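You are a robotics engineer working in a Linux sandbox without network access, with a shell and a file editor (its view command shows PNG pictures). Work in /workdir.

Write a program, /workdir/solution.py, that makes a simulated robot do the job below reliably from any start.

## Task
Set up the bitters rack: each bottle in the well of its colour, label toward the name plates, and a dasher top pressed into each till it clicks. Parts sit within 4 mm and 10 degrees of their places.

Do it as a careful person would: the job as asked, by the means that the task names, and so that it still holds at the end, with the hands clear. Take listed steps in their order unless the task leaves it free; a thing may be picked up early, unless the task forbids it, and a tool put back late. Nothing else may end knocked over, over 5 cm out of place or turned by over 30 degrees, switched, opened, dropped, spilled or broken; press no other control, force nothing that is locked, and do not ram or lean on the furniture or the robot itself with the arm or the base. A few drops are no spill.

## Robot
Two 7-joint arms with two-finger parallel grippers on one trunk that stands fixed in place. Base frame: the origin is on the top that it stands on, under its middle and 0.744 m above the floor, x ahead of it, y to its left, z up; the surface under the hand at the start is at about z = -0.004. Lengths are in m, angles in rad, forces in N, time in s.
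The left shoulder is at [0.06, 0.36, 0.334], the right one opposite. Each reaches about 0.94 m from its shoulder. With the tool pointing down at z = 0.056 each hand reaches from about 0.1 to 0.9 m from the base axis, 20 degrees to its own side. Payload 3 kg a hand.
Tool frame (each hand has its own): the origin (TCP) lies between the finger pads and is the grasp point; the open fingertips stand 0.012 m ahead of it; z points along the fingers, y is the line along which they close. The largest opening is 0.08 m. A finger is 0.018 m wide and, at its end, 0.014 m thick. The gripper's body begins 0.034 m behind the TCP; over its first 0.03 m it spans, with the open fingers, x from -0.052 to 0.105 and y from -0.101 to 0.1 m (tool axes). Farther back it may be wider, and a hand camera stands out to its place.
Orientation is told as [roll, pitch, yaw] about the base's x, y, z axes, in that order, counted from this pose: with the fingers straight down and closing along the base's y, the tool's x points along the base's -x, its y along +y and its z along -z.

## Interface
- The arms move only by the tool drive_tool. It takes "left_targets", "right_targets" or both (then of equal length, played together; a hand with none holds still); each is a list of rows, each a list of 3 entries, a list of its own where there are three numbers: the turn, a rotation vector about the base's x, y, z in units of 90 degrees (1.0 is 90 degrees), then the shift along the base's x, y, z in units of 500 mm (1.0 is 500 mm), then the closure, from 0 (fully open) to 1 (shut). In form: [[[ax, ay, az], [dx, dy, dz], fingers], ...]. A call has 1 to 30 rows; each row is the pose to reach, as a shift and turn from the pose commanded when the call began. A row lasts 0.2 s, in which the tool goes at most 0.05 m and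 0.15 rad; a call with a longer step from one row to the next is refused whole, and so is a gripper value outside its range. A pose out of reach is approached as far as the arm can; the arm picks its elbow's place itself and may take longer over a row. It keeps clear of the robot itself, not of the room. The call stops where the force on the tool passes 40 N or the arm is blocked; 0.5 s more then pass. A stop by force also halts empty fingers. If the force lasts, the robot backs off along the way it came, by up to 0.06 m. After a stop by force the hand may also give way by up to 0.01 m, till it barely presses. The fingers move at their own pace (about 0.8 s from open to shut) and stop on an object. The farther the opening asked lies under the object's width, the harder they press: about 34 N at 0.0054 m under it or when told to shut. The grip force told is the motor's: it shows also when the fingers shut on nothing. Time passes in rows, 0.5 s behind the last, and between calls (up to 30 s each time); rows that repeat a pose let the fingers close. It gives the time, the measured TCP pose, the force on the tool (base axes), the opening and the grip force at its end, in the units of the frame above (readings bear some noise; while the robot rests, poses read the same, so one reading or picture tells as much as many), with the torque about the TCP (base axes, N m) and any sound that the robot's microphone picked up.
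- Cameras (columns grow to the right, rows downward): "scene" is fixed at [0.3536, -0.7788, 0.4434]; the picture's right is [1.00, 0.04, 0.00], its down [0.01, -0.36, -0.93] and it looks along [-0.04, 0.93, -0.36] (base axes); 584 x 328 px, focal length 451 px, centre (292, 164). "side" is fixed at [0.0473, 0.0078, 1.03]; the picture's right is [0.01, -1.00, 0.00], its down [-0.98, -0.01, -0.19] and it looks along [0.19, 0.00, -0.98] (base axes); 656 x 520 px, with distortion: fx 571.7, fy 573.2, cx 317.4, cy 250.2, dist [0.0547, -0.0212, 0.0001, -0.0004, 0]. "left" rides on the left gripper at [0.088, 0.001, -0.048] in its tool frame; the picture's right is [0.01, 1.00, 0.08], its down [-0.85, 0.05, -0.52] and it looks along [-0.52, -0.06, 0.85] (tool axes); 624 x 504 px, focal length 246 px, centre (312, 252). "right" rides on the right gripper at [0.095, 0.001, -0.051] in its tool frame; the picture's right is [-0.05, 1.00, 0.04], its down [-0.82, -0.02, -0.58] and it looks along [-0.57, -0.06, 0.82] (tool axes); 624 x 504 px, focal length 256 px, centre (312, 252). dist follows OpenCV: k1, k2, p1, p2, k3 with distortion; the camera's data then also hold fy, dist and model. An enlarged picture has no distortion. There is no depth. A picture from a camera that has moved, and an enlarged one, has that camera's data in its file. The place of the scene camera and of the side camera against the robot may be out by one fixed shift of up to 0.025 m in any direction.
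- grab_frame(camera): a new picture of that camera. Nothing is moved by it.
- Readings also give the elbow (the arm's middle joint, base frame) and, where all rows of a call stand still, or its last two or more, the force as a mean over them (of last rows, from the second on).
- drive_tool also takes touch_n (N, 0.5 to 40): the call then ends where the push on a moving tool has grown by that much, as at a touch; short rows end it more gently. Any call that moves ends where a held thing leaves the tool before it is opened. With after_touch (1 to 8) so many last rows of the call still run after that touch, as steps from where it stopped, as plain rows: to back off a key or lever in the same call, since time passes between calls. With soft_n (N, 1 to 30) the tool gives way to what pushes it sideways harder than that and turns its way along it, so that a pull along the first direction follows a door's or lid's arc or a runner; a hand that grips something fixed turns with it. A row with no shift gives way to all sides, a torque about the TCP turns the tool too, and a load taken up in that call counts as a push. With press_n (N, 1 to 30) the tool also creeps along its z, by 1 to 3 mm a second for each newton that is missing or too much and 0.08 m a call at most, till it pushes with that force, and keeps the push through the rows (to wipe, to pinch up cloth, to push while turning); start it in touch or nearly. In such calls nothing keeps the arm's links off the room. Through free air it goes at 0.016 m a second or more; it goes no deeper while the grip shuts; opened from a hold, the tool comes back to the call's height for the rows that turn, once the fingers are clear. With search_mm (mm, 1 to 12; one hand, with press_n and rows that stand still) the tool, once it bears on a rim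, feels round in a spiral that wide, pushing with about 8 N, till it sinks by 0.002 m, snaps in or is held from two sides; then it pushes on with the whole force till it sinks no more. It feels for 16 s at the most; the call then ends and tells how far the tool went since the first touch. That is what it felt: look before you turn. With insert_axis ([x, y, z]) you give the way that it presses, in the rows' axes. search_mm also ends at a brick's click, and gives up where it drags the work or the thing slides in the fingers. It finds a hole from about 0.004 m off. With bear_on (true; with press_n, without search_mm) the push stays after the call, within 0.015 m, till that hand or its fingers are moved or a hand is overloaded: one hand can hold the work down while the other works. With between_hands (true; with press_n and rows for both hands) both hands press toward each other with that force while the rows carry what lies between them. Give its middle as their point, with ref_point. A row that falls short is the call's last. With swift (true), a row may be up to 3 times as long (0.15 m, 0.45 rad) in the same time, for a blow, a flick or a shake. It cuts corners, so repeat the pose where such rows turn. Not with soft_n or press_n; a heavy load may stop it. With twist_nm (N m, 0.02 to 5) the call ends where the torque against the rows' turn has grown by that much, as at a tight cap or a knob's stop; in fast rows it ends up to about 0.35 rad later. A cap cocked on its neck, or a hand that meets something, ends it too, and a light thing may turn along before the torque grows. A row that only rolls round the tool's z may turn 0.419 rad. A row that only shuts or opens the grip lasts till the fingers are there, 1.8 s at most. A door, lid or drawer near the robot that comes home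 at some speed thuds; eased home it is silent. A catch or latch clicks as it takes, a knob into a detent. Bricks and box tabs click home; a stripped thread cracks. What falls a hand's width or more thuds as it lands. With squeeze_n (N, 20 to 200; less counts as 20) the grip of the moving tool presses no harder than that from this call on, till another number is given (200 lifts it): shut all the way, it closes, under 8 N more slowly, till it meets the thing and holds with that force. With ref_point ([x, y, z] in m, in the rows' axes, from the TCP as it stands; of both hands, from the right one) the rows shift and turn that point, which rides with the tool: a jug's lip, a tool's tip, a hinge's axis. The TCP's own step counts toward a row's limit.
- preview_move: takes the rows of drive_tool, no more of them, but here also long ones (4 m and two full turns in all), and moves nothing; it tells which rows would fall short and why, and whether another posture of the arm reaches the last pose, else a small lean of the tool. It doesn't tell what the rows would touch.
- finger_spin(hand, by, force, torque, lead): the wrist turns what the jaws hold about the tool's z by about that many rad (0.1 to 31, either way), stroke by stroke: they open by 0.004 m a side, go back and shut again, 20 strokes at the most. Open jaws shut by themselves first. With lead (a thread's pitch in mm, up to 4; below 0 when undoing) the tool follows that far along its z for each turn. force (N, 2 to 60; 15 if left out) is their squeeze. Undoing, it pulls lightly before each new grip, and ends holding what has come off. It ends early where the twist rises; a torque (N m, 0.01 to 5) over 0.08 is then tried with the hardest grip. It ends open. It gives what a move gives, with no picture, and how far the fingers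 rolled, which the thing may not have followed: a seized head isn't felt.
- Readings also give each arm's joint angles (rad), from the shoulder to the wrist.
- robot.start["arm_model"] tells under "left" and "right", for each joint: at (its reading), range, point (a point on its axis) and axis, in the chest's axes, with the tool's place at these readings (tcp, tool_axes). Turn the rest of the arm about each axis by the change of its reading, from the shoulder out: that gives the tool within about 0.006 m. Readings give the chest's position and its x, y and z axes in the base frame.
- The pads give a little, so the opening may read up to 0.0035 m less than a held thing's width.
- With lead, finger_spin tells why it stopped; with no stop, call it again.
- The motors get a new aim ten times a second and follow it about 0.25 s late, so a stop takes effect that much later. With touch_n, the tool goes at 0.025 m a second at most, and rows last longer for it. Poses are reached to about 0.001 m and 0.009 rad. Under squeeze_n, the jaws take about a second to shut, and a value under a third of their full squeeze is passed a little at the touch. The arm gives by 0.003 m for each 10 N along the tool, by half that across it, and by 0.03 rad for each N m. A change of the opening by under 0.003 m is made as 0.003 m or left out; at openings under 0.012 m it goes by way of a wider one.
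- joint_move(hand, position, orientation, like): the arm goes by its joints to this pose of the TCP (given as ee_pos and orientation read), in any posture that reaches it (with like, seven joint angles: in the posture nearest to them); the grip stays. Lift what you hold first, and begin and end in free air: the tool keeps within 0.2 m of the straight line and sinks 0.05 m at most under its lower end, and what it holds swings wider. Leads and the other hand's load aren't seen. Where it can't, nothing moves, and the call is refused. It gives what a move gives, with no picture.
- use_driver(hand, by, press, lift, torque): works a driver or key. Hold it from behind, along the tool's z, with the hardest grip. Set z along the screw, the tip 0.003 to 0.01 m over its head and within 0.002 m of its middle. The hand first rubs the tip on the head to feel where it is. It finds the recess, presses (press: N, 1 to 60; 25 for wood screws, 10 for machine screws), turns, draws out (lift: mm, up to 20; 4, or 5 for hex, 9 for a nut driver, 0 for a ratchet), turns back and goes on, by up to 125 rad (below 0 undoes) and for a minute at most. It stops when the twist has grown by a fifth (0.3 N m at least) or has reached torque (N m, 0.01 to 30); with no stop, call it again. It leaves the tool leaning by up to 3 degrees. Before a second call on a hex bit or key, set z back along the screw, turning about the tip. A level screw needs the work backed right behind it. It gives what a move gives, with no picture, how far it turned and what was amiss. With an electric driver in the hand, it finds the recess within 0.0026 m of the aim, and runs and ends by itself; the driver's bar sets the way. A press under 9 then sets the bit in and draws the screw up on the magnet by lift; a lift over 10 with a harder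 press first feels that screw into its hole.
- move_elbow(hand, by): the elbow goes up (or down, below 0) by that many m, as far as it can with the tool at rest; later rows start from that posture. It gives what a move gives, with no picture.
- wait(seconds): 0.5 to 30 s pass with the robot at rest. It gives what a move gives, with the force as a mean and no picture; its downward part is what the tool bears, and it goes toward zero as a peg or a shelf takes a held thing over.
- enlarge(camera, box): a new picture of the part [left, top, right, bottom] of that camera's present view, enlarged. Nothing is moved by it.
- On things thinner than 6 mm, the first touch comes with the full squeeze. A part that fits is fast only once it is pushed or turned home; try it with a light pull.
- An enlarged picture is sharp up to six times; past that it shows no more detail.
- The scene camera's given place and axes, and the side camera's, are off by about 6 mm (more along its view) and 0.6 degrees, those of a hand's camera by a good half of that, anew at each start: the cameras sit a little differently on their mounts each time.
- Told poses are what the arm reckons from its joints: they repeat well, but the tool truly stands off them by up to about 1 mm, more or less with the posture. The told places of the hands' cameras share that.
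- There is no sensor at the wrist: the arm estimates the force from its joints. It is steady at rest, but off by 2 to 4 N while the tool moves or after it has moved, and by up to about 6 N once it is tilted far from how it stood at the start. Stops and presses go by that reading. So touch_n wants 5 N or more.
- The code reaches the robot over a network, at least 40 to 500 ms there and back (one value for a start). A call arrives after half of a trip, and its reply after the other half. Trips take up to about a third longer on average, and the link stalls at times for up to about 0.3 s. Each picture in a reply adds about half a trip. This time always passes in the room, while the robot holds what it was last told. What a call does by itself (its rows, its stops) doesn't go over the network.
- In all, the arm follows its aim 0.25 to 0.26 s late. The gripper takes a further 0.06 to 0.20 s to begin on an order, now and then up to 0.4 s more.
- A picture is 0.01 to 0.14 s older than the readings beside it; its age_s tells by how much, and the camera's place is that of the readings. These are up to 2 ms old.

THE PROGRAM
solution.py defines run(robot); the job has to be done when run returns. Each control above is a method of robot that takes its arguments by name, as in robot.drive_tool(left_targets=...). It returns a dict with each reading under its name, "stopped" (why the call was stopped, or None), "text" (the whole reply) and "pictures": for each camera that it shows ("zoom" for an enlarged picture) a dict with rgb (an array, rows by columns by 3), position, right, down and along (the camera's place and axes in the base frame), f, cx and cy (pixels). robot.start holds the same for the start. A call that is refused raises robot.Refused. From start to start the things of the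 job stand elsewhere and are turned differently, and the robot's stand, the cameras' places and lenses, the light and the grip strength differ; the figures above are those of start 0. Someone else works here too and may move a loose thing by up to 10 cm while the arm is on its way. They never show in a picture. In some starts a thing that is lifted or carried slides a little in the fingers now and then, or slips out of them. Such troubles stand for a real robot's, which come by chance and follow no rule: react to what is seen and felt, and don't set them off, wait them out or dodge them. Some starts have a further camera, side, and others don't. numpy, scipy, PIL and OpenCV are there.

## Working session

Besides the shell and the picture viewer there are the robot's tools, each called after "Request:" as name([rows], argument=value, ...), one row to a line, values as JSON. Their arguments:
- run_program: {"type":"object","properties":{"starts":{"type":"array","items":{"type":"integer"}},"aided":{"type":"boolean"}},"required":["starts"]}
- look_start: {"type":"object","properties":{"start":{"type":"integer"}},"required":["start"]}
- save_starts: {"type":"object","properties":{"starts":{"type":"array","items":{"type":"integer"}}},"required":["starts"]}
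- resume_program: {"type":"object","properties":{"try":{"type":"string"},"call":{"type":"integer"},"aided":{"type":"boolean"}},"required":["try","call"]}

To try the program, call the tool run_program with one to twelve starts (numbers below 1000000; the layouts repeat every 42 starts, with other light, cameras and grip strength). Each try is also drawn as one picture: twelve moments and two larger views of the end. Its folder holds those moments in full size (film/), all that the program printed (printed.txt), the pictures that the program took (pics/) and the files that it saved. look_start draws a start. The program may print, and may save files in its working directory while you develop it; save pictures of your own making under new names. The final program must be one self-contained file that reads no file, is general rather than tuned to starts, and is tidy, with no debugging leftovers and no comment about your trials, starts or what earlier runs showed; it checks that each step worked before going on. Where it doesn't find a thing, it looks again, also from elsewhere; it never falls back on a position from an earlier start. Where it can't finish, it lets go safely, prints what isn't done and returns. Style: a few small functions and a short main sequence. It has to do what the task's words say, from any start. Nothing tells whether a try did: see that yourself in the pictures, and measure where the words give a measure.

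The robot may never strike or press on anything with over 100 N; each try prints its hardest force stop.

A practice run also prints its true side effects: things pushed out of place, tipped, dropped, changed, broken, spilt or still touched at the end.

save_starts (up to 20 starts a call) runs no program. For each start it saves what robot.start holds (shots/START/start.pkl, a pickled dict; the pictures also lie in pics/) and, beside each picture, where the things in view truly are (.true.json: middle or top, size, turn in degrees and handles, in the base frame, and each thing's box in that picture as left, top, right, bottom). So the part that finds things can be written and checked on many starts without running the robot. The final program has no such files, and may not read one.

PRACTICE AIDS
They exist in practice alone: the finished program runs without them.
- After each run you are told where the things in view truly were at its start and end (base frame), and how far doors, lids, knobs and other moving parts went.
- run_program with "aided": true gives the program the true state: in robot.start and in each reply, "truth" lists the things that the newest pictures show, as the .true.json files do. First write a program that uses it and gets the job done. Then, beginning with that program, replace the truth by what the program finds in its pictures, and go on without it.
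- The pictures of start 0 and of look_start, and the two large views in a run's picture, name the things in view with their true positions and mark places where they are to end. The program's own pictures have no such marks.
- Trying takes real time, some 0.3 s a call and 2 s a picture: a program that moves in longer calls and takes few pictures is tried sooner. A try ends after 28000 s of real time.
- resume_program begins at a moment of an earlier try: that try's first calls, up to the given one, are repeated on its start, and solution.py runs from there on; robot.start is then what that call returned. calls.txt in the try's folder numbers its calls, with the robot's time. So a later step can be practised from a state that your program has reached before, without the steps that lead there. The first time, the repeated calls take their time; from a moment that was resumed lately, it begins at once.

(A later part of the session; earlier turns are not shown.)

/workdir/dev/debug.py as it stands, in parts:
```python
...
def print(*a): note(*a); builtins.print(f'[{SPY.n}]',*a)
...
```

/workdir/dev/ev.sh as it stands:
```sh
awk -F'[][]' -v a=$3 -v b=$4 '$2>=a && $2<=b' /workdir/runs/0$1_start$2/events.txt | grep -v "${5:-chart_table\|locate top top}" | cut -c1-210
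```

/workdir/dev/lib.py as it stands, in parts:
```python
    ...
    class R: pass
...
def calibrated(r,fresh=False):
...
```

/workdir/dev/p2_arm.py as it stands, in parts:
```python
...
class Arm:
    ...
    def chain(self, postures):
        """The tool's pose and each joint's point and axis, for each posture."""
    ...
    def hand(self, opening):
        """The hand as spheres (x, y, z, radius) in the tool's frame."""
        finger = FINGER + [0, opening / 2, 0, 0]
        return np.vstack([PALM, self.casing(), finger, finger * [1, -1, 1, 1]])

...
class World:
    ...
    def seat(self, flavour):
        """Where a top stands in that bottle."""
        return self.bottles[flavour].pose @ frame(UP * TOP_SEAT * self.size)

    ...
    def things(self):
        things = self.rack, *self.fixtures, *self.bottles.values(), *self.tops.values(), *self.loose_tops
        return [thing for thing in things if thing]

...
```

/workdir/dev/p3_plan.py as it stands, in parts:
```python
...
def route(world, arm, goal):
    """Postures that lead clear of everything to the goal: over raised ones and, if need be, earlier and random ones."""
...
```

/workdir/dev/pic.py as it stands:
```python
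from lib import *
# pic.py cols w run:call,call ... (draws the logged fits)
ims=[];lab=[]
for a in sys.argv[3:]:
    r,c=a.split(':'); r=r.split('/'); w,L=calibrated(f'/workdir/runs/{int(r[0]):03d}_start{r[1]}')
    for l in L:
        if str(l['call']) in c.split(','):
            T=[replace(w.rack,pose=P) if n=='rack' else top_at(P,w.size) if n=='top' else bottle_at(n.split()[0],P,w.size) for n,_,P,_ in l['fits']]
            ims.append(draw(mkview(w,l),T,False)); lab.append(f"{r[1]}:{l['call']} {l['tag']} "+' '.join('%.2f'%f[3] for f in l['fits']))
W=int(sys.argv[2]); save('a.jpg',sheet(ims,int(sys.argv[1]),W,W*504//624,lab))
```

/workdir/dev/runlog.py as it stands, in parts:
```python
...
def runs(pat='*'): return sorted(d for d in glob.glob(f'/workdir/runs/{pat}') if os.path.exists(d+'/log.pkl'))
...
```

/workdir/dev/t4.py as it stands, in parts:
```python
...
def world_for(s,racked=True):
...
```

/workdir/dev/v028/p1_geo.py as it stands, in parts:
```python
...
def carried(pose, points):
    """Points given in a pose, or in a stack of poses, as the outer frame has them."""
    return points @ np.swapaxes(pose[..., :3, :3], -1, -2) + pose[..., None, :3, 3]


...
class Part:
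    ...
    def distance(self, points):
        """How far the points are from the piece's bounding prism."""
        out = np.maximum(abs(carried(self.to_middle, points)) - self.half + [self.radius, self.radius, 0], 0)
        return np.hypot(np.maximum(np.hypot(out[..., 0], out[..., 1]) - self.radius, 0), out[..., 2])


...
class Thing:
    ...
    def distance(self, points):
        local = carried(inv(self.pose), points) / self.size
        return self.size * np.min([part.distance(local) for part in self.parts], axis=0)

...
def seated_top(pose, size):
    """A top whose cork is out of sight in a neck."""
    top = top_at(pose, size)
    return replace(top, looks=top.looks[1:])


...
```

Request:
run_program(starts=[120,121,122,123,124,125,126,127,128,129,130,131], aided=true)

```text
start 120: the program ran to its end; ended at 752 s after 426 calls; force stops 0; side effects: none; picture: runs/030_start120/film.png
truly, at the start (base frame, m): bitters rack middle [0.436, 0.225, 0.017], turned 94.0 degrees; orange bitters bottle middle [0.19, 0.533, 0.05], turned 142.0 degrees; celery bitters bottle middle [0.299, -0.094, 0.05], turned -57.0 degrees; cherry bitters bottle middle [0.328, 0.391, 0.05], turned 146.0 degrees; lemon bitters bottle middle [0.299, 0.311, 0.05], turned 168.0 degrees; lavender bitters bottle middle [0.247, -0.128, 0.05], turned 94.0 degrees; dasher top middle [0.487, 0.527, 0.008], turned -52.0 degrees; dasher top middle [0.216, 0.181, 0.008], turned -53.0 degrees; dasher top middle [0.168, 0.067, 0.008], turned 63.0 degrees; dasher top middle [0.385, -0.033, 0.008], turned -146.0 degrees; dasher top middle [0.195, -0.023, 0.008], turned 106.0 degrees; leaflet middle [0.666, 0.135, 0.12], turned -91.0 degrees; dasher block middle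 [0.287, 0.156, 0.006], turned -92.0 degrees
truly, at the end (base frame, m): bitters rack middle [0.436, 0.225, 0.017], turned 94.0 degrees; orange bitters bottle middle [0.433, 0.085, 0.063], turned 94.0 degrees; celery bitters bottle middle [0.428, 0.155, 0.063], turned 95.0 degrees; cherry bitters bottle middle [0.422, 0.224, 0.063], turned 94.0 degrees; lemon bitters bottle middle [0.417, 0.294, 0.063], turned 92.0 degrees; lavender bitters bottle middle [0.411, 0.362, 0.063], turned 94.0 degrees; dasher top middle [0.422, 0.224, 0.124], turned 14.0 degrees; dasher top middle [0.411, 0.362, 0.124], turned 84.0 degrees; dasher top middle [0.417, 0.294, 0.124], turned 3.0 degrees; dasher top middle [0.428, 0.155, 0.124], turned 38.0 degrees; dasher top middle [0.433, 0.085, 0.124], turned -55.0 degrees
[334] Setback: the top is not where it was.
[426] real 990 cpu 137

start 121: the program ran to its end; ended at 1157 s after 654 calls; force stops 0; side effects: none; picture: runs/030_start121/film.png
truly, at the start (base frame, m): bitters rack middle [0.407, 0.036, 0.011], turned -85.0 degrees; orange bitters bottle middle [0.185, 0.015, 0.044], turned -172.0 degrees; celery bitters bottle middle [0.333, 0.378, 0.044], turned 125.0 degrees; cherry bitters bottle middle [0.322, -0.184, 0.044], turned 178.0 degrees; lemon bitters bottle middle [0.097, -0.082, 0.044], turned 152.0 degrees; lavender bitters bottle middle [0.084, 0.08, 0.044], turned -61.0 degrees; dasher top middle [0.235, 0.114, 0.002], turned 170.0 degrees; dasher top middle [0.41, -0.202, 0.002], turned -175.0 degrees; dasher top middle [0.198, -0.159, 0.002], turned 150.0 degrees; dasher top middle [0.127, -0.008, 0.002], turned -162.0 degrees; dasher top middle [0.306, 0.157, 0.002],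 turned -141.0 degrees; leaflet middle [0.658, 0.009, 0.117], turned -83.0 degrees
truly, at the end (base frame, m): bitters rack middle [0.407, 0.036, 0.011], turned -85.0 degrees; orange bitters bottle middle [0.408, 0.176, 0.057], turned -84.0 degrees; celery bitters bottle middle [0.414, 0.107, 0.057], turned -86.0 degrees; cherry bitters bottle middle [0.421, 0.037, 0.057], turned -84.0 degrees; lemon bitters bottle middle [0.427, -0.032, 0.057], turned -85.0 degrees; lavender bitters bottle middle [0.434, -0.101, 0.057], turned -84.0 degrees; dasher top middle [0.427, -0.032, 0.117], turned -43.0 degrees; dasher top middle [0.434, -0.101, 0.117], turned -54.0 degrees; dasher top middle [0.421, 0.037, 0.117], turned 51.0 degrees; dasher top middle [0.408, 0.176, 0.117], turned -133.0 degrees; dasher top middle [0.414, 0.107, 0.117], turned 45.0 degrees
[266] Setback: the top left the fingers.
[395] Setback: the top left the fingers.
[501] Setback: the top left the fingers.
[540] Setback: the top left the fingers.
[654] real 1526 cpu 283

start 122: the program ran to its end; ended at 1373 s after 750 calls; force stops 1, the hardest at 66 N; side effects: none; picture: runs/030_start122/film.png
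truly, at the start (base frame, m): bitters rack middle [0.402, 0.071, 0.017], turned 95.0 degrees; orange bitters bottle middle [0.251, 0.351, 0.051], turned -40.0 degrees; celery bitters bottle middle [0.135, -0.043, 0.051], turned 3.0 degrees; cherry bitters bottle middle [0.361, -0.283, 0.051], turned 12.0 degrees; lemon bitters bottle middle [0.046, 0.147, 0.051], turned 120.0 degrees; lavender bitters bottle middle [0.017, -0.102, 0.051], turned 40.0 degrees; dasher top middle [0.214, 0.263, 0.009], turned -69.0 degrees; dasher top middle [0.121, 0.054, 0.009], turned 132.0 degrees; dasher top middle [0.264, 0.164, 0.009], turned -176.0 degrees; dasher top middle [0.239, 0.09, 0.009], turned 136.0 degrees; dasher top middle [0.146, -0.159, 0.009], turned 99.0 degrees; leaflet middle [0.622, 0.038, 0.136], turned -87.0 degrees
truly, at the end (base frame, m): bitters rack middle [0.402, 0.071, 0.017], turned 95.0 degrees; orange bitters bottle middle [0.401, -0.074, 0.065], turned 95.0 degrees; celery bitters bottle middle [0.395, -0.002, 0.065], turned 95.0 degrees; cherry bitters bottle middle [0.389, 0.069, 0.065], turned 95.0 degrees; lemon bitters bottle middle [0.381, 0.141, 0.065], turned 95.0 degrees; lavender bitters bottle middle [0.373, 0.213, 0.065], turned 96.0 degrees; dasher top middle [0.395, -0.002, 0.127], turned -35.0 degrees; dasher top middle [0.401, -0.074, 0.127], turned 20.0 degrees; dasher top middle [0.382, 0.141, 0.128], turned -2.0 degrees; dasher top middle [0.373, 0.213, 0.128], turned 73.0 degrees; dasher top middle [0.389, 0.069, 0.127], turned -4.0 degrees
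[177] Setback: the lemon bottle left the fingers.
[288] Setback: the top is not where it was.
[419] Setback: the right arm fell short of its goal.
[563] Setback: no click from the top of the cherry bottle.
[590] Setback: no click from the top of the cherry bottle.
[617] Setback: no click from the top of the cherry bottle.
[642] Setback: no click from the top of the cherry bottle.
[667] Setback: no click from the top of the cherry bottle.
[694] Setback: no click from the top of the cherry bottle.
[719] Setback: no click from the top of the cherry bottle.
[745] Setback: no click from the top of the cherry bottle.
[749] Not done: the cherry bottle has no top clicked in.
[749] Not done: the lemon bottle has no top clicked in.
[749] Not done: the lavender bottle has no top clicked in.
[749] real 1561 cpu 240

start 123: the program ran to its end; ended at 965 s after 534 calls; force stops 0; side effects: none; picture: runs/030_start123/film.png
truly, at the start (base frame, m): bitters rack middle [0.413, 0.109, 0.01], turned 89.0 degrees; orange bitters bottle middle [0.3, 0.215, 0.043], turned -43.0 degrees; celery bitters bottle middle [0.192, 0.236, 0.043], turned -35.0 degrees; cherry bitters bottle middle [0.388, -0.139, 0.043], turned 174.0 degrees; lemon bitters bottle middle [0.294, 0.319, 0.043], turned 25.0 degrees; lavender bitters bottle middle [0.514, -0.139, 0.043], turned -83.0 degrees; dasher top middle [0.203, -0.052, 0.002], turned -49.0 degrees; dasher top middle [0.436, -0.177, 0.002], turned -120.0 degrees; dasher top middle [0.338, -0.228, 0.002], turned -145.0 degrees; dasher top middle [0.207, 0.048, 0.002], turned -47.0 degrees; dasher top middle [0.238, -0.108, 0.002], turned -152.0 degrees; leaflet middle [0.698, 0.044, 0.125], turned -89.0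 degrees; dasher block middle [0.283, 0.063, -0.001], turned -93.0 degrees
truly, at the end (base frame, m): bitters rack middle [0.413, 0.11, 0.01], turned 89.0 degrees; orange bitters bottle middle [0.398, -0.03, 0.057], turned 89.0 degrees; celery bitters bottle middle [0.399, 0.041, 0.057], turned 89.0 degrees; cherry bitters bottle middle [0.4, 0.11, 0.057], turned 92.0 degrees; lemon bitters bottle middle [0.401, 0.179, 0.057], turned 90.0 degrees; lavender bitters bottle middle [0.403, 0.25, 0.057], turned 88.0 degrees; dasher top middle [0.403, 0.25, 0.117], turned 59.0 degrees; dasher top middle [0.4, 0.11, 0.117], turned -1.0 degrees; dasher top middle [0.401, 0.179, 0.117], turned 25.0 degrees; dasher top middle [0.398, -0.03, 0.117], turned -45.0 degrees; dasher top middle [0.399, 0.041, 0.117], turned -29.0 degrees
[134] Setback: the cherry bottle left the fingers.
[386] Setback: the left arm has no clear way.
[534] real 1288 cpu 204

start 124: the program ran to its end; ended at 1022 s after 509 calls; force stops 0; side effects: none; picture: runs/030_start124/film.png
truly, at the start (base frame, m): bitters rack middle [0.511, -0.178, 0.018], turned 115.0 degrees; orange bitters bottle middle [0.368, 0.07, 0.051], turned -48.0 degrees; celery bitters bottle middle [0.335, -0.309, 0.051], turned 20.0 degrees; cherry bitters bottle middle [0.397, -0.181, 0.051], turned -8.0 degrees; lemon bitters bottle middle [0.332, 0.34, 0.051], turned 122.0 degrees; lavender bitters bottle middle [0.343, -0.023, 0.051], turned 73.0 degrees; dasher top middle [0.236, -0.139, 0.009], turned 64.0 degrees; dasher top middle [0.434, 0.152, 0.009], turned 152.0 degrees; dasher top middle [0.198, 0.051, 0.009], turned 8.0 degrees; dasher top middle [0.184, -0.197, 0.009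], turned -130.0 degrees; dasher top middle [0.433, -0.399, 0.009], turned 19.0 degrees; leaflet middle [0.704, 0.004, 0.137], turned -78.0 degrees; dasher block middle [0.303, -0.141, 0.02], turned -78.0 degrees
truly, at the end (base frame, m): bitters rack middle [0.511, -0.178, 0.018], turned 115.0 degrees; orange bitters bottle middle [0.557, -0.311, 0.064], turned 113.0 degrees; celery bitters bottle middle [0.528, -0.246, 0.064], turned 115.0 degrees; cherry bitters bottle middle [0.499, -0.183, 0.064], turned 115.0 degrees; lemon bitters bottle middle [0.469, -0.119, 0.064], turned 115.0 degrees; lavender bitters bottle middle [0.441, -0.057, 0.064], turned 115.0 degrees; dasher top middle [0.528, -0.246, 0.125], turned -79.0 degrees; dasher top middle [0.557, -0.311, 0.125], turned -68.0 degrees; dasher top middle [0.499, -0.183, 0.125], turned 64.0 degrees; dasher top middle [0.469, -0.119, 0.125], turned 15.0 degrees; dasher top middle [0.441, -0.057, 0.125], turned 85.0 degrees
[367] Setback: the top left the fingers.
[422] Setback: the top left the fingers.
[509] real 1169 cpu 145

start 125: the program ran to its end; ended at 978 s after 482 calls; force stops 0; side effects: none; picture: runs/030_start125/film.png
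truly, at the start (base frame, m): bitters rack middle [0.424, -0.136, 0.017], turned -104.0 degrees; orange bitters bottle middle [0.19, -0.476, 0.05], turned -34.0 degrees; celery bitters bottle middle [0.218, -0.411, 0.05], turned 60.0 degrees; cherry bitters bottle middle [0.395, 0.184, 0.05], turned 75.0 degrees; lemon bitters bottle middle [0.256, 0.257, 0.05], turned -84.0 degrees; lavender bitters bottle middle [0.54, -0.165, 0.05], turned 81.0 degrees; dasher top middle [0.153, 0.091, 0.009], turned -70.0 degrees; dasher top middle [0.559, -0.382, 0.009], turned -165.0 degrees; dasher top middle [0.298, -0.355, 0.009], turned -108.0 degrees; dasher top middle [0.312, -0.04, 0.009], turned 125.0 degrees; dasher top middle [0.371, -0.427, 0.009], turned 171.0 degrees; leaflet middle [0.718, -0.217, 0.125], turned -92.0 degrees; dasher block middle [0.292, -0.219, 0.006], turned 90.0 degrees
truly, at the end (base frame, m): bitters rack middle [0.424, -0.136, 0.017], turned -104.0 degrees; orange bitters bottle middle [0.469, -0.006, 0.063], turned -103.0 degrees; celery bitters bottle middle [0.453, -0.073, 0.063], turned -103.0 degrees; cherry bitters bottle middle [0.438, -0.14, 0.063], turned -104.0 degrees; lemon bitters bottle middle [0.42, -0.205, 0.063], turned -104.0 degrees; lavender bitters bottle middle [0.405, -0.274, 0.063], turned -105.0 degrees; dasher top middle [0.438, -0.14, 0.122], turned 35.0 degrees; dasher top middle [0.42, -0.205, 0.122], turned -23.0 degrees; dasher top middle [0.405, -0.274, 0.122], turned -63.0 degrees; dasher top middle [0.469, -0.006, 0.122], turned 66.0 degrees; dasher top middle [0.453, -0.073, 0.122], turned 52.0 degrees
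[373] Setback: the right arm fell short of its goal.
[481] real 1198 cpu 163

start 126: the program ran to its end; ended at 1126 s after 515 calls; force stops 0; side effects: none; picture: runs/030_start126/film.png
truly, at the start (base frame, m): bitters rack middle [0.403, -0.018, 0.015], turned -103.0 degrees; orange bitters bottle middle [0.324, 0.339, 0.048], turned -173.0 degrees; celery bitters bottle middle [0.239, -0.256, 0.048], turned -32.0 degrees; cherry bitters bottle middle [0.1, 0.078, 0.048], turned -80.0 degrees; lemon bitters bottle middle [0.377, 0.228, 0.048], turned -62.0 degrees; lavender bitters bottle middle [0.012, -0.129, 0.048], turned 47.0 degrees; dasher top middle [0.262, 0.102, 0.007], turned 40.0 degrees; dasher top middle [0.187, 0.195, 0.007], turned 89.0 degrees; dasher top middle [0.159, 0.118, 0.007], turned -92.0 degrees; dasher top middle [0.087, -0.072, 0.007], turned -158.0 degrees; dasher top middle [0.285, -0.062, 0.007], turned 73.0 degrees; leaflet middle [0.59, -0.052, 0.134], turned -99.0 degrees; dasher block middle [0.204, -0.042, 0.004], turned -93.0 degrees
truly, at the end (base frame, m): bitters rack middle [0.403, -0.018, 0.015], turned -103.0 degrees; orange bitters bottle middle [0.448, 0.113, 0.061], turned -103.0 degrees; celery bitters bottle middle [0.432, 0.046, 0.061], turned -103.0 degrees; cherry bitters bottle middle [0.415, -0.021, 0.061], turned -104.0 degrees; lemon bitters bottle middle [0.4, -0.088, 0.061], turned -103.0 degrees; lavender bitters bottle middle [0.384, -0.156, 0.061], turned -104.0 degrees; dasher top middle [0.384, -0.156, 0.121], turned -71.0 degrees; dasher top middle [0.448, 0.113, 0.121], turned 93.0 degrees; dasher top middle [0.415, -0.021, 0.121], turned 64.0 degrees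; dasher top middle [0.432, 0.046, 0.121], turned 168.0 degrees; dasher top middle [0.4, -0.088, 0.121], turned 101.0 degrees
[514] real 1404 cpu 211

start 127: the program ran to its end; ended at 1085 s after 554 calls; force stops 0; side effects: none; picture: runs/030_start127/film.png
truly, at the start (base frame, m): bitters rack middle [0.387, 0.145, 0.013], turned -92.0 degrees; orange bitters bottle middle [0.247, 0.42, 0.047], turned 148.0 degrees; celery bitters bottle middle [0.147, -0.085, 0.047], turned 59.0 degrees; cherry bitters bottle middle [0.35, 0.431, 0.047], turned -162.0 degrees; lemon bitters bottle middle [0.483, -0.071, 0.047], turned 7.0 degrees; lavender bitters bottle middle [0.163, 0.163, 0.047], turned -105.0 degrees; dasher top middle [0.257, 0.258, 0.005], turned 100.0 degrees; dasher top middle [0.167, 0.106, 0.005], turned 113.0 degrees; dasher top middle [0.269, -0.094, 0.005], turned 37.0 degrees; dasher top middle [0.495, 0.22, 0.005], turned 94.0 degrees; dasher top middle [0.415, -0.185, 0.005], turned -45.0 degrees; leaflet middle [0.659, 0.179, 0.123], turned -79.0 degrees; dasher block middle [0.277, 0.084, 0.002], turned -86.0 degrees
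truly, at the end (base frame, m): bitters rack middle [0.387, 0.145, 0.013], turned -92.0 degrees; orange bitters bottle middle [0.406, 0.286, 0.061], turned -92.0 degrees; celery bitters bottle middle [0.403, 0.216, 0.061], turned -93.0 degrees; cherry bitters bottle middle [0.401, 0.144, 0.061], turned -91.0 degrees; lemon bitters bottle middle [0.399, 0.074, 0.061], turned -92.0 degrees; lavender bitters bottle middle [0.397, 0.003, 0.061], turned -90.0 degrees; dasher top middle [0.406, 0.286, 0.122], turned 122.0 degrees; dasher top middle [0.397, 0.003, 0.122], turned -33.0 degrees; dasher top middle [0.399, 0.074, 0.122], turned -124.0 degrees; dasher top middle [0.401, 0.144, 0.122], turned -33.0 degrees; dasher top middle [0.403, 0.216, 0.122], turned 58.0 degrees
[291] Setback: the top left the fingers.
[354] Setback: the top is not where it was.
[554] real 1384 cpu 225

start 128: the program ran to its end; ended at 1584 s after 851 calls; force stops 0; side effects: none; picture: runs/030_start128/film.png
truly, at the start (base frame, m): bitters rack middle [0.478, 0.056, 0.009], turned 103.0 degrees; orange bitters bottle middle [0.055, 0.228, 0.041], turned 11.0 degrees; celery bitters bottle middle [0.302, 0.161, 0.041], turned -135.0 degrees; cherry bitters bottle middle [0.283, -0.319, 0.041], turned 115.0 degrees; lemon bitters bottle middle [0.188, 0.288, 0.041], turned -65.0 degrees; lavender bitters bottle middle [0.402, -0.205, 0.041], turned 86.0 degrees; dasher top middle [0.434, -0.126, 0.001], turned -47.0 degrees; dasher top middle [0.209, -0.161, 0.001], turned 177.0 degrees; dasher top middle [0.396, -0.375, 0.001], turned 11.0 degrees; dasher top middle [0.332, 0.036, 0.001], turned 11.0 degrees; dasher top middle [0.471, -0.204, 0.001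], turned 171.0 degrees; leaflet middle [0.681, 0.002, 0.124], turned -77.0 degrees; dasher block middle [0.282, -0.055, -0.002], turned -78.0 degrees
truly, at the end (base frame, m): bitters rack middle [0.478, 0.056, 0.009], turned 103.0 degrees; orange bitters bottle middle [0.496, -0.078, 0.054], turned 102.0 degrees; celery bitters bottle middle [0.481, -0.011, 0.054], turned 103.0 degrees; cherry bitters bottle middle [0.466, 0.054, 0.054], turned 104.0 degrees; lemon bitters bottle middle [0.449, 0.118, 0.054], turned 103.0 degrees; lavender bitters bottle middle [0.435, 0.183, 0.054], turned 103.0 degrees; dasher top middle [0.496, -0.078, 0.112], turned 150.0 degrees; dasher top middle [0.435, 0.183, 0.112], turned 73.0 degrees; dasher top middle [0.602, -0.122, 0.003], turned -126.0 degrees; dasher top middle [0.481, -0.011, 0.112], turned -29.0 degrees; dasher top middle [0.466, 0.054, 0.112], turned -36.0 degrees
[74] Setback: the orange bottle left the fingers.
[296] Setback: the top left the fingers.
[493] Setback: the top left the fingers.
[583] Setback: the top is not where it was.
[609] Setback: the top is not where it seemed to be.
[639] Setback: no click from the top of the lemon bottle.
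[669] Setback: no further top is in sight and within reach.
[692] Setback: no further top is in sight and within reach.
[718] Setback: the top is not where it was.
[748] Setback: no click from the top of the lemon bottle.
[770] Setback: no further top is in sight and within reach.
[796] Setback: no further top is in sight and within reach.
[818] Setback: no further top is in sight and within reach.
[848] Setback: no click from the top of the lemon bottle.
[851] Not done: the lemon bottle has no top clicked in.
[851] real 1777 cpu 340

start 129: the program ran to its end; ended at 842 s after 477 calls; force stops 0; side effects: none; picture: runs/030_start129/film.png
truly, at the start (base frame, m): bitters rack middle [0.411, 0.093, 0.015], turned -105.0 degrees; orange bitters bottle middle [0.318, -0.179, 0.047], turned 53.0 degrees; celery bitters bottle middle [0.477, 0.307, 0.047], turned 9.0 degrees; cherry bitters bottle middle [0.138, -0.063, 0.047], turned 122.0 degrees; lemon bitters bottle middle [0.289, 0.27, 0.047], turned 88.0 degrees; lavender bitters bottle middle [0.193, 0.351, 0.047], turned -8.0 degrees; dasher top middle [0.179, 0.012, 0.007], turned -8.0 degrees; dasher top middle [0.398, -0.164, 0.007], turned -84.0 degrees; dasher top middle [0.155, -0.18, 0.007], turned -94.0 degrees; dasher top middle [0.499, -0.052, 0.006], turned -43.0 degrees; dasher top middle [0.244, 0.147, 0.007], turned 180.0 degrees; leaflet middle [0.657, -0.082, 0.133], turned -94.0 degrees; dasher block middle [0.271, 0.011, 0.004], turned -100.0 degrees
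truly, at the end (base frame, m): bitters rack middle [0.411, 0.093, 0.015], turned -105.0 degrees; orange bitters bottle middle [0.461, 0.223, 0.061], turned -106.0 degrees; celery bitters bottle middle [0.443, 0.155, 0.061], turned -105.0 degrees; cherry bitters bottle middle [0.424, 0.089, 0.061], turned -106.0 degrees; lemon bitters bottle middle [0.406, 0.022, 0.061], turned -105.0 degrees; lavender bitters bottle middle [0.388, -0.044, 0.061], turned -104.0 degrees; dasher top middle [0.461, 0.223, 0.12], turned 65.0 degrees; dasher top middle [0.406, 0.022, 0.12], turned -43.0 degrees; dasher top middle [0.443, 0.155, 0.12], turned -43.0 degrees; dasher top middle [0.424, 0.089, 0.12], turned 25.0 degrees; dasher top middle [0.388, -0.044, 0.12], turned -55.0 degrees
[477] real 1119 cpu 160

start 130: the program ran to its end; ended at 1018 s after 566 calls; force stops 0; side effects: none; picture: runs/030_start130/film.png
truly, at the start (base frame, m): bitters rack middle [0.4, -0.063, 0.013], turned -66.0 degrees; orange bitters bottle middle [0.136, -0.211, 0.045], turned -39.0 degrees; celery bitters bottle middle [0.125, 0.254, 0.045], turned 110.0 degrees; cherry bitters bottle middle [0.492, -0.354, 0.045], turned 35.0 degrees; lemon bitters bottle middle [0.166, -0.037, 0.045], turned -35.0 degrees; lavender bitters bottle middle [0.125, 0.108, 0.045], turned 35.0 degrees; dasher top middle [0.237, 0.131, 0.005], turned 84.0 degrees; dasher top middle [0.407, -0.26, 0.005], turned 126.0 degrees; dasher top middle [0.454, -0.447, 0.005], turned 81.0 degrees; dasher top middle [0.264, -0.289, 0.005], turned -112.0 degrees; dasher top middle [0.251, -0.054, 0.005], turned 7.0 degrees; leaflet middle [0.598, -0.003, 0.122], turned -77.0 degrees
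truly, at the end (base frame, m): bitters rack middle [0.4, -0.063, 0.013], turned -66.0 degrees; orange bitters bottle middle [0.357, 0.065, 0.058], turned -66.0 degrees; celery bitters bottle middle [0.385, 0.003, 0.058], turned -67.0 degrees; cherry bitters bottle middle [0.412, -0.057, 0.058], turned -66.0 degrees; lemon bitters bottle middle [0.439, -0.119, 0.058], turned -66.0 degrees; lavender bitters bottle middle [0.467, -0.181, 0.058], turned -67.0 degrees; dasher top middle [0.385, 0.003, 0.116], turned 98.0 degrees; dasher top middle [0.439, -0.119, 0.116], turned 22.0 degrees; dasher top middle [0.412, -0.057, 0.116], turned 73.0 degrees; dasher top middle [0.357, 0.065, 0.116], turned 47.0 degrees; dasher top middle [0.467, -0.181, 0.116], turned -75.0 degrees
[299] Setback: the top is not where it was.
[565] real 1459 cpu 251

start 131: the program ran to its end; ended at 1058 s after 540 calls; force stops 0; side effects: none; picture: runs/030_start131/film.png
truly, at the start (base frame, m): bitters rack middle [0.393, -0.133, 0.015], turned 79.0 degrees; orange bitters bottle middle [0.095, -0.107, 0.047], turned -28.0 degrees; celery bitters bottle middle [0.389, 0.309, 0.047], turned 113.0 degrees; cherry bitters bottle middle [0.282, 0.174, 0.047], turned -110.0 degrees; lemon bitters bottle middle [0.184, -0.258, 0.047], turned -148.0 degrees; lavender bitters bottle middle [0.19, 0.06, 0.047], turned 105.0 degrees; dasher top middle [0.503, 0.072, 0.006], turned 145.0 degrees; dasher top middle [0.413, 0.157, 0.006], turned -83.0 degrees; dasher top middle [0.286, 0.023, 0.006], turned -180.0 degrees; dasher top middle [0.354, -0.394, 0.006], turned -84.0 degrees; dasher top middle [0.272, -0.178, 0.006], turned 37.0 degrees; leaflet middle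 [0.605, -0.177, 0.138], turned -105.0 degrees
truly, at the end (base frame, m): bitters rack middle [0.393, -0.133, 0.015], turned 79.0 degrees; orange bitters bottle middle [0.354, -0.267, 0.061], turned 79.0 degrees; celery bitters bottle middle [0.367, -0.199, 0.061], turned 79.0 degrees; cherry bitters bottle middle [0.381, -0.131, 0.061], turned 79.0 degrees; lemon bitters bottle middle [0.393, -0.063, 0.061], turned 79.0 degrees; lavender bitters bottle middle [0.406, 0.005, 0.061], turned 79.0 degrees; dasher top middle [0.393, -0.063, 0.121], turned -3.0 degrees; dasher top middle [0.406, 0.005, 0.121], turned 57.0 degrees; dasher top middle [0.354, -0.267, 0.121], turned -61.0 degrees; dasher top middle [0.367, -0.199, 0.121], turned 8.0 degrees; dasher top middle [0.381, -0.131, 0.121], turned 65.0 degrees
[65] Setback: the right arm has no clear way.
[540] real 1457 cpu 274
```

```bash
cd /workdir/dev; mkdir -p v030; cp p[1-5]_*.py debug.py v030/; sh ev.sh 30 122 375 422 | cut -c1-260; sed -n 405,421p ../runs/030_start122/calls.txt | tr '\n' ';'; echo; sh ev.sh 30 122 540 566; echo ----; sh ev.sh 30 128 480 672 zzz | grep -v "press_top top\|snap"
```

```text
[376] lower [0.2, -0.4, -0.6]
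[379] locate put_top top 0.77 [ 0.1 -0.4  0. ] [ 0.  0. -0.]
[379] plan top [0.213 0.262 0.008] left [ 0.79  0.11  0.    2.89 -0.35  0.77 -0.08]
[385] locate re_top top 0.83 [-0.1  0.2  0. ] [-0.   0.  -0.1]
[389] fetch top l c9.4 w21.3 tilt 37
[404] locate held_ top 0.70 [ 0.2 -0.  -0.2] [-0.  -0.  -0.3]
[404] locate held_ top 0.71 [ 0.3 -0.1 -0.2] [-0.3 -0.4  5.9]
[404] locate held_ celery bottle 0.89 [0.2 0.3 0.6] [-0.  0. -0.]
[406] lower [0.4, -0.2, -0.4]
[409] locate put_top top 0.61 [ 0.7 -0.7  0. ] [ 0.  0. -0.]
[409] plan top [0.264 0.164 0.008] right [ 1.08  0.59  0.35  2.15 -1.49  0.94 -0.59]
[419] ! joint_move right stopped (right hand): the force on the tool passed its limit at 66 N (the readings are fro {'heard': 'snap'}
[419] Setback: the right arm fell short of its goal.
405 762.2 s drive_tool;406 764.2 s drive_tool;407 765.7 s drive_tool;408 767.2 s drive_tool;409 767.4 s enlarge;410 770.5 s drive_tool;411 774.7 s joint_move;412 777.0 s joint_move;413 779.1 s joint_move;414 781.3 s joint_move;415 782.6 s joint_move;416 784.4 s joint_move;417 786.8 s joint_move;418 788.5 s joint_move;419 789.9 s joint_move;420 792.4 s drive_tool;421 795.6 s joint_move;
[542] locate put_top top 0.74 [ 1.1 -1.   0. ] [ 0.  0. -0.]
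[546] locate press_top top 0.73 [-0.5  1.2  0. ] [0. 0. 0.]
[548] ! drive_tool right  {'heard': 'snap'}
[550] locate press_top top 0.72 [ 0.6 -0.1  0. ] [0. 0. 0.]
[550] press_top orange
[553] locate press_top top 0.67 [ 0.3 -0.2  0. ] [0. 0. 0.]
[555] ! drive_tool right  {'heard': 'snap'}
[557] locate press_top top 0.74 [0.9 0.4 0. ] [ 0.  0. -0.]
[557] press_top celery
[560] locate press_top top 0.69 [ 1.  -0.3  0. ] [ 0.  0. -0.]
[563] Setback: no click from the top of the cherry bottle.
----
[481] locate top top 0.78 [ 8.2 -5.9  0. ] [-0.   0.   2.2]
[481] plan top [ 0.469 -0.425  0.002] right [ 0.63  0.58 -0.5   2.25 -0.36  0.96 -0.55]
[485] locate re_top top 0.80 [ 0.8 -0.9  0. ] [0. 0. 0.]
[489] fetch top r c6.1 w19.8 tilt 45
[493] ! drive_tool right stopped in row 10 (right hand): the held thing left the tool; the commanded pose is now th {'heard': 'thud'}
[493] Setback: the top left the fingers.
[511] chart_table [5.1, 9.1, 6.9, 6.3, 1.9, 0.5, 0.1] tops 2
[513] locate top top 0.80 [-2.8  1.5  0. ] [ 0.  -0.  89.4]
[513] plan top [ 0.513 -0.146  0.002] right [-0.58  0.62  0.81  2.47 -0.03  0.15 -1.42]
[519] locate re_top top 0.61 [ 0.4 -1.6  0. ] [ 0. -0.  1.]
[523] fetch top r c13.7 w20.2 tilt 25
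[525] glide off 0.44 0.0 [-1.4   0.45  1.04  2.78  0.36  0.14 -1.96] [-1.5   0.52  1.03  2.79 -0.08  0.13 -1.64]
[528] lower [0.2, -0.3, -0.2]
[534] locate top top 0.79 [ 5.1 -0.8  0. ] [0.  0.  0.5]
[534] plan top [ 0.435 -0.421  0.002] right [ 0.68  0.47 -0.49  2.45 -0.6   0.83 -0.48]
[538] locate re_top top 0.81 [ 1.3 -0.2  0. ] [-0.  0. -0.]
[542] fetch top r c6.1 w20.2 tilt 45
[551] locate held_ top 0.66 [ 0.4 -0.2  0.3] [ 0.  -0.  -0.1]
[551] locate held_ top 0.68 [-0.3  0.9  0.5] [-3.5 -2.7  2.7]
[551] locate held_ orange bottle 0.65 [ 0.6  0.4 -0.2] [ 0. -0.  0.]
[553] lower [0.7, -0.5, -0.8]
[556] locate put_top top 0.64 [ 0.6 -0.4  0. ] [ 0.  0. -0.]
[565] press_top orange
[572] press_top celery
[579] press_top cherry
[583] Setback: the top is not where it was.
[603] chart_table [4.9, 8.9, 6.7, 6.1, 0.3] tops 0
[607] locate top top 0.26 [0. 0. 0.] [0. 0. 0.]
[609] locate top top 0.30 [-0.5 -1.3  0. ] [0. 0. 0.]
[609] Setback: the top is not where it seemed to be.
[627] chart_table [5.0, 9.1, 7.0, 6.3, 0.3] tops 0
[631] locate top top 0.40 [-5.7 -1.   0. ] [0. 0. 0.]
[633] locate top top 0.45 [-0.5 -0.3  0. ] [0. 0. 0.]
[639] Setback: no click from the top of the lemon bottle.
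[655] chart_table [5.2, 9.2, 7.3, 6.6, 0.8, 0.0] tops 1
[657] locate top top 0.57 [ 5.9 -1.7  0. ] [  0.    0.  -56.2]
[660] locate top top 0.62 [-0.5  0.3  1.9] [-23.6 -15.1  -2.3]
[669] press_top lavender
[669] Setback: no further top is in sight and within reach.
```

```bash
cd /workdir/dev; export OMP_NUM_THREADS=1; sh ev.sh 30 128 280 345 zzz; python3 pic.py 3 420 30/128:657,660,633 30/122:385,404,409; cat > x8.py <<'E'
from t4 import *
r=runs('030_start122')[0]; c,L=calibrated(r,True); w=world_for(38); w.fixtures=c.fixtures
w.tops={f:seated_top(w.seat(f),w.size) for f in ('cherry','celery','lemon')}
a=w.arms[1]; q=np.array([1.08,0.59,0.35,2.15,-1.49,0.94,-0.59]); a.reading['right_width']=.034; h=a.hand(.034)
for k in range(3):
  t=time.time(); R=[a.joints]+route(w,a,q); print(time.time()-t)
  for s,e in zip(R,R[1:]):
    T=a.chain(np.linspace(s,e,300))[0]; print(e,T[-1,:3,3],sorted((round(1000*(B.distance(carried(T,h[:,:3]))-h[:,3]).min()),B.name) for B in w.things())[:2],len(np.linspace(s, e, int(abs(e-s).max() / 0.06) + 4)))
E
python3 x8.py; grep -c . ../runs/030_start122/events.txt; grep "held_ .* bottle\|Setback" ../runs/030_start122/events.txt | tail -16 | head -8 | cut -c1-60
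```

```text
[284] locate bottle lavender bottle 0.60 [ 1.6 -0.8  0. ] [ 0.   0.  -0.2]
[284] plan top [ 0.396 -0.375  0.002] right [ 0.54  0.57 -0.49  2.23  0.14  1.19 -0.28]
[288] locate re_top top 0.77 [ 0.  -0.2  0. ] [ 0.   0.  -0.1]
[292] fetch top r c5.4 w19.5 tilt 45
[296] ! drive_tool right stopped in row 7 (right hand): the held thing left the tool; the commanded pose is now the {'heard': 'thud'}
[296] Setback: the top left the fingers.
[314] chart_table [5.0, 9.0, 7.0, 6.2, 5.6, 5.4, 3.6, 3.3, 0.4] tops 4
[316] locate top top 0.83 [-3.1  2.3  0. ] [  0.    0.  177.5]
[318] locate top top 0.79 [-0.2  8.   0. ] [-0.  -0.  94.2]
[320] locate top top 0.81 [-5.8  0.3  0. ] [  0.   -0.  171.3]
[322] locate top top 0.76 [ 1.7 -2.1  0. ] [ -0.    0.  -46.4]
[324] locate top top 0.24 [0. 0. 0.] [0. 0. 0.]
[326] locate top top 0.29 [0. 0. 0.] [0. 0. 0.]
[328] locate top top 0.35 [-0.3 -2.6  0. ] [0. 0. 0.]
[330] locate top top 0.36 [ 0.4 -1.1  0. ] [0. 0. 0.]
[332] locate top top 0.37 [ 2.6 -1.3  0. ] [0. 0. 0.]
[334] locate top top 0.32 [-0.8  2.   0. ] [0. 0. 0.]
[339] locate top top 0.37 [-0.6 -1.6  0. ] [ 0.  0. -0.]
[341] locate top top 0.48 [0.4 0.3 0. ] [0. 0. 0.]
[341] plan top [ 0.209 -0.162  0.002] left [ 1.13  0.52  0.27  2.2  -1.16  0.67 -0.8 ]
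[344] locate re_top top 0.74 [0.7 0.1 0. ] [ 0.   0.  -0.3]
1.3750135898590088
[ 0.7   0.2   0.32  2.06 -1.03  1.3  -0.49] [0.47 0.02 0.29] [(93, 'leaflet'), (113, 'top')] 30
[ 1.08  0.59  0.35  2.15 -1.49  0.94 -0.59] [0.23 0.16 0.05] [(0, 'top'), (19, 'lemon bottle')] 11
1.4010140895843506
[ 0.14 -0.28 -0.1   1.88 -0.69  1.44 -0.55] [ 0.55 -0.47  0.58] [(186, 'walls'), (374, 'leaflet')] 21
[ 1.05  0.44  0.39  2.21 -1.38  0.94 -0.7 ] [0.23 0.16 0.11] [(22, 'top'), (34, 'top')] 19
[ 1.08  0.59  0.35  2.15 -1.49  0.94 -0.59] [0.23 0.16 0.05] [(30, 'top'), (35, 'top')] 6
1.4265649318695068
[ 0.77 -0.01  0.26  2.14 -1.33  1.59 -0.42] [ 0.49 -0.04  0.43] [(159, 'walls'), (185, 'leaflet')] 31
[ 1.08  0.59  0.35  2.15 -1.49  0.94 -0.59] [0.23 0.16 0.05] [(23, 'top'), (30, 'top')] 14
165
[273] locate held_ lemon bottle 0.59 [-0.2 -0.2  0.2] [-0.9 
[288] Setback: the top is not where it was.
[343] locate held_ cherry bottle 0.69 [-0.   0.   0.5] [ 0. 
[374] locate held_ lavender bottle 0.65 [-1.5  0.9  0.8] [ 0
[404] locate held_ celery bottle 0.89 [0.2 0.3 0.6] [-0.  0.
[419] Setback: the right arm fell short of its goal.
[471] locate held_ lemon bottle 0.60 [-0.1  0.1  0.5] [-0.1 
[537] locate held_ orange bottle 0.68 [-0.5 -0.4  0.9] [-0. 
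```

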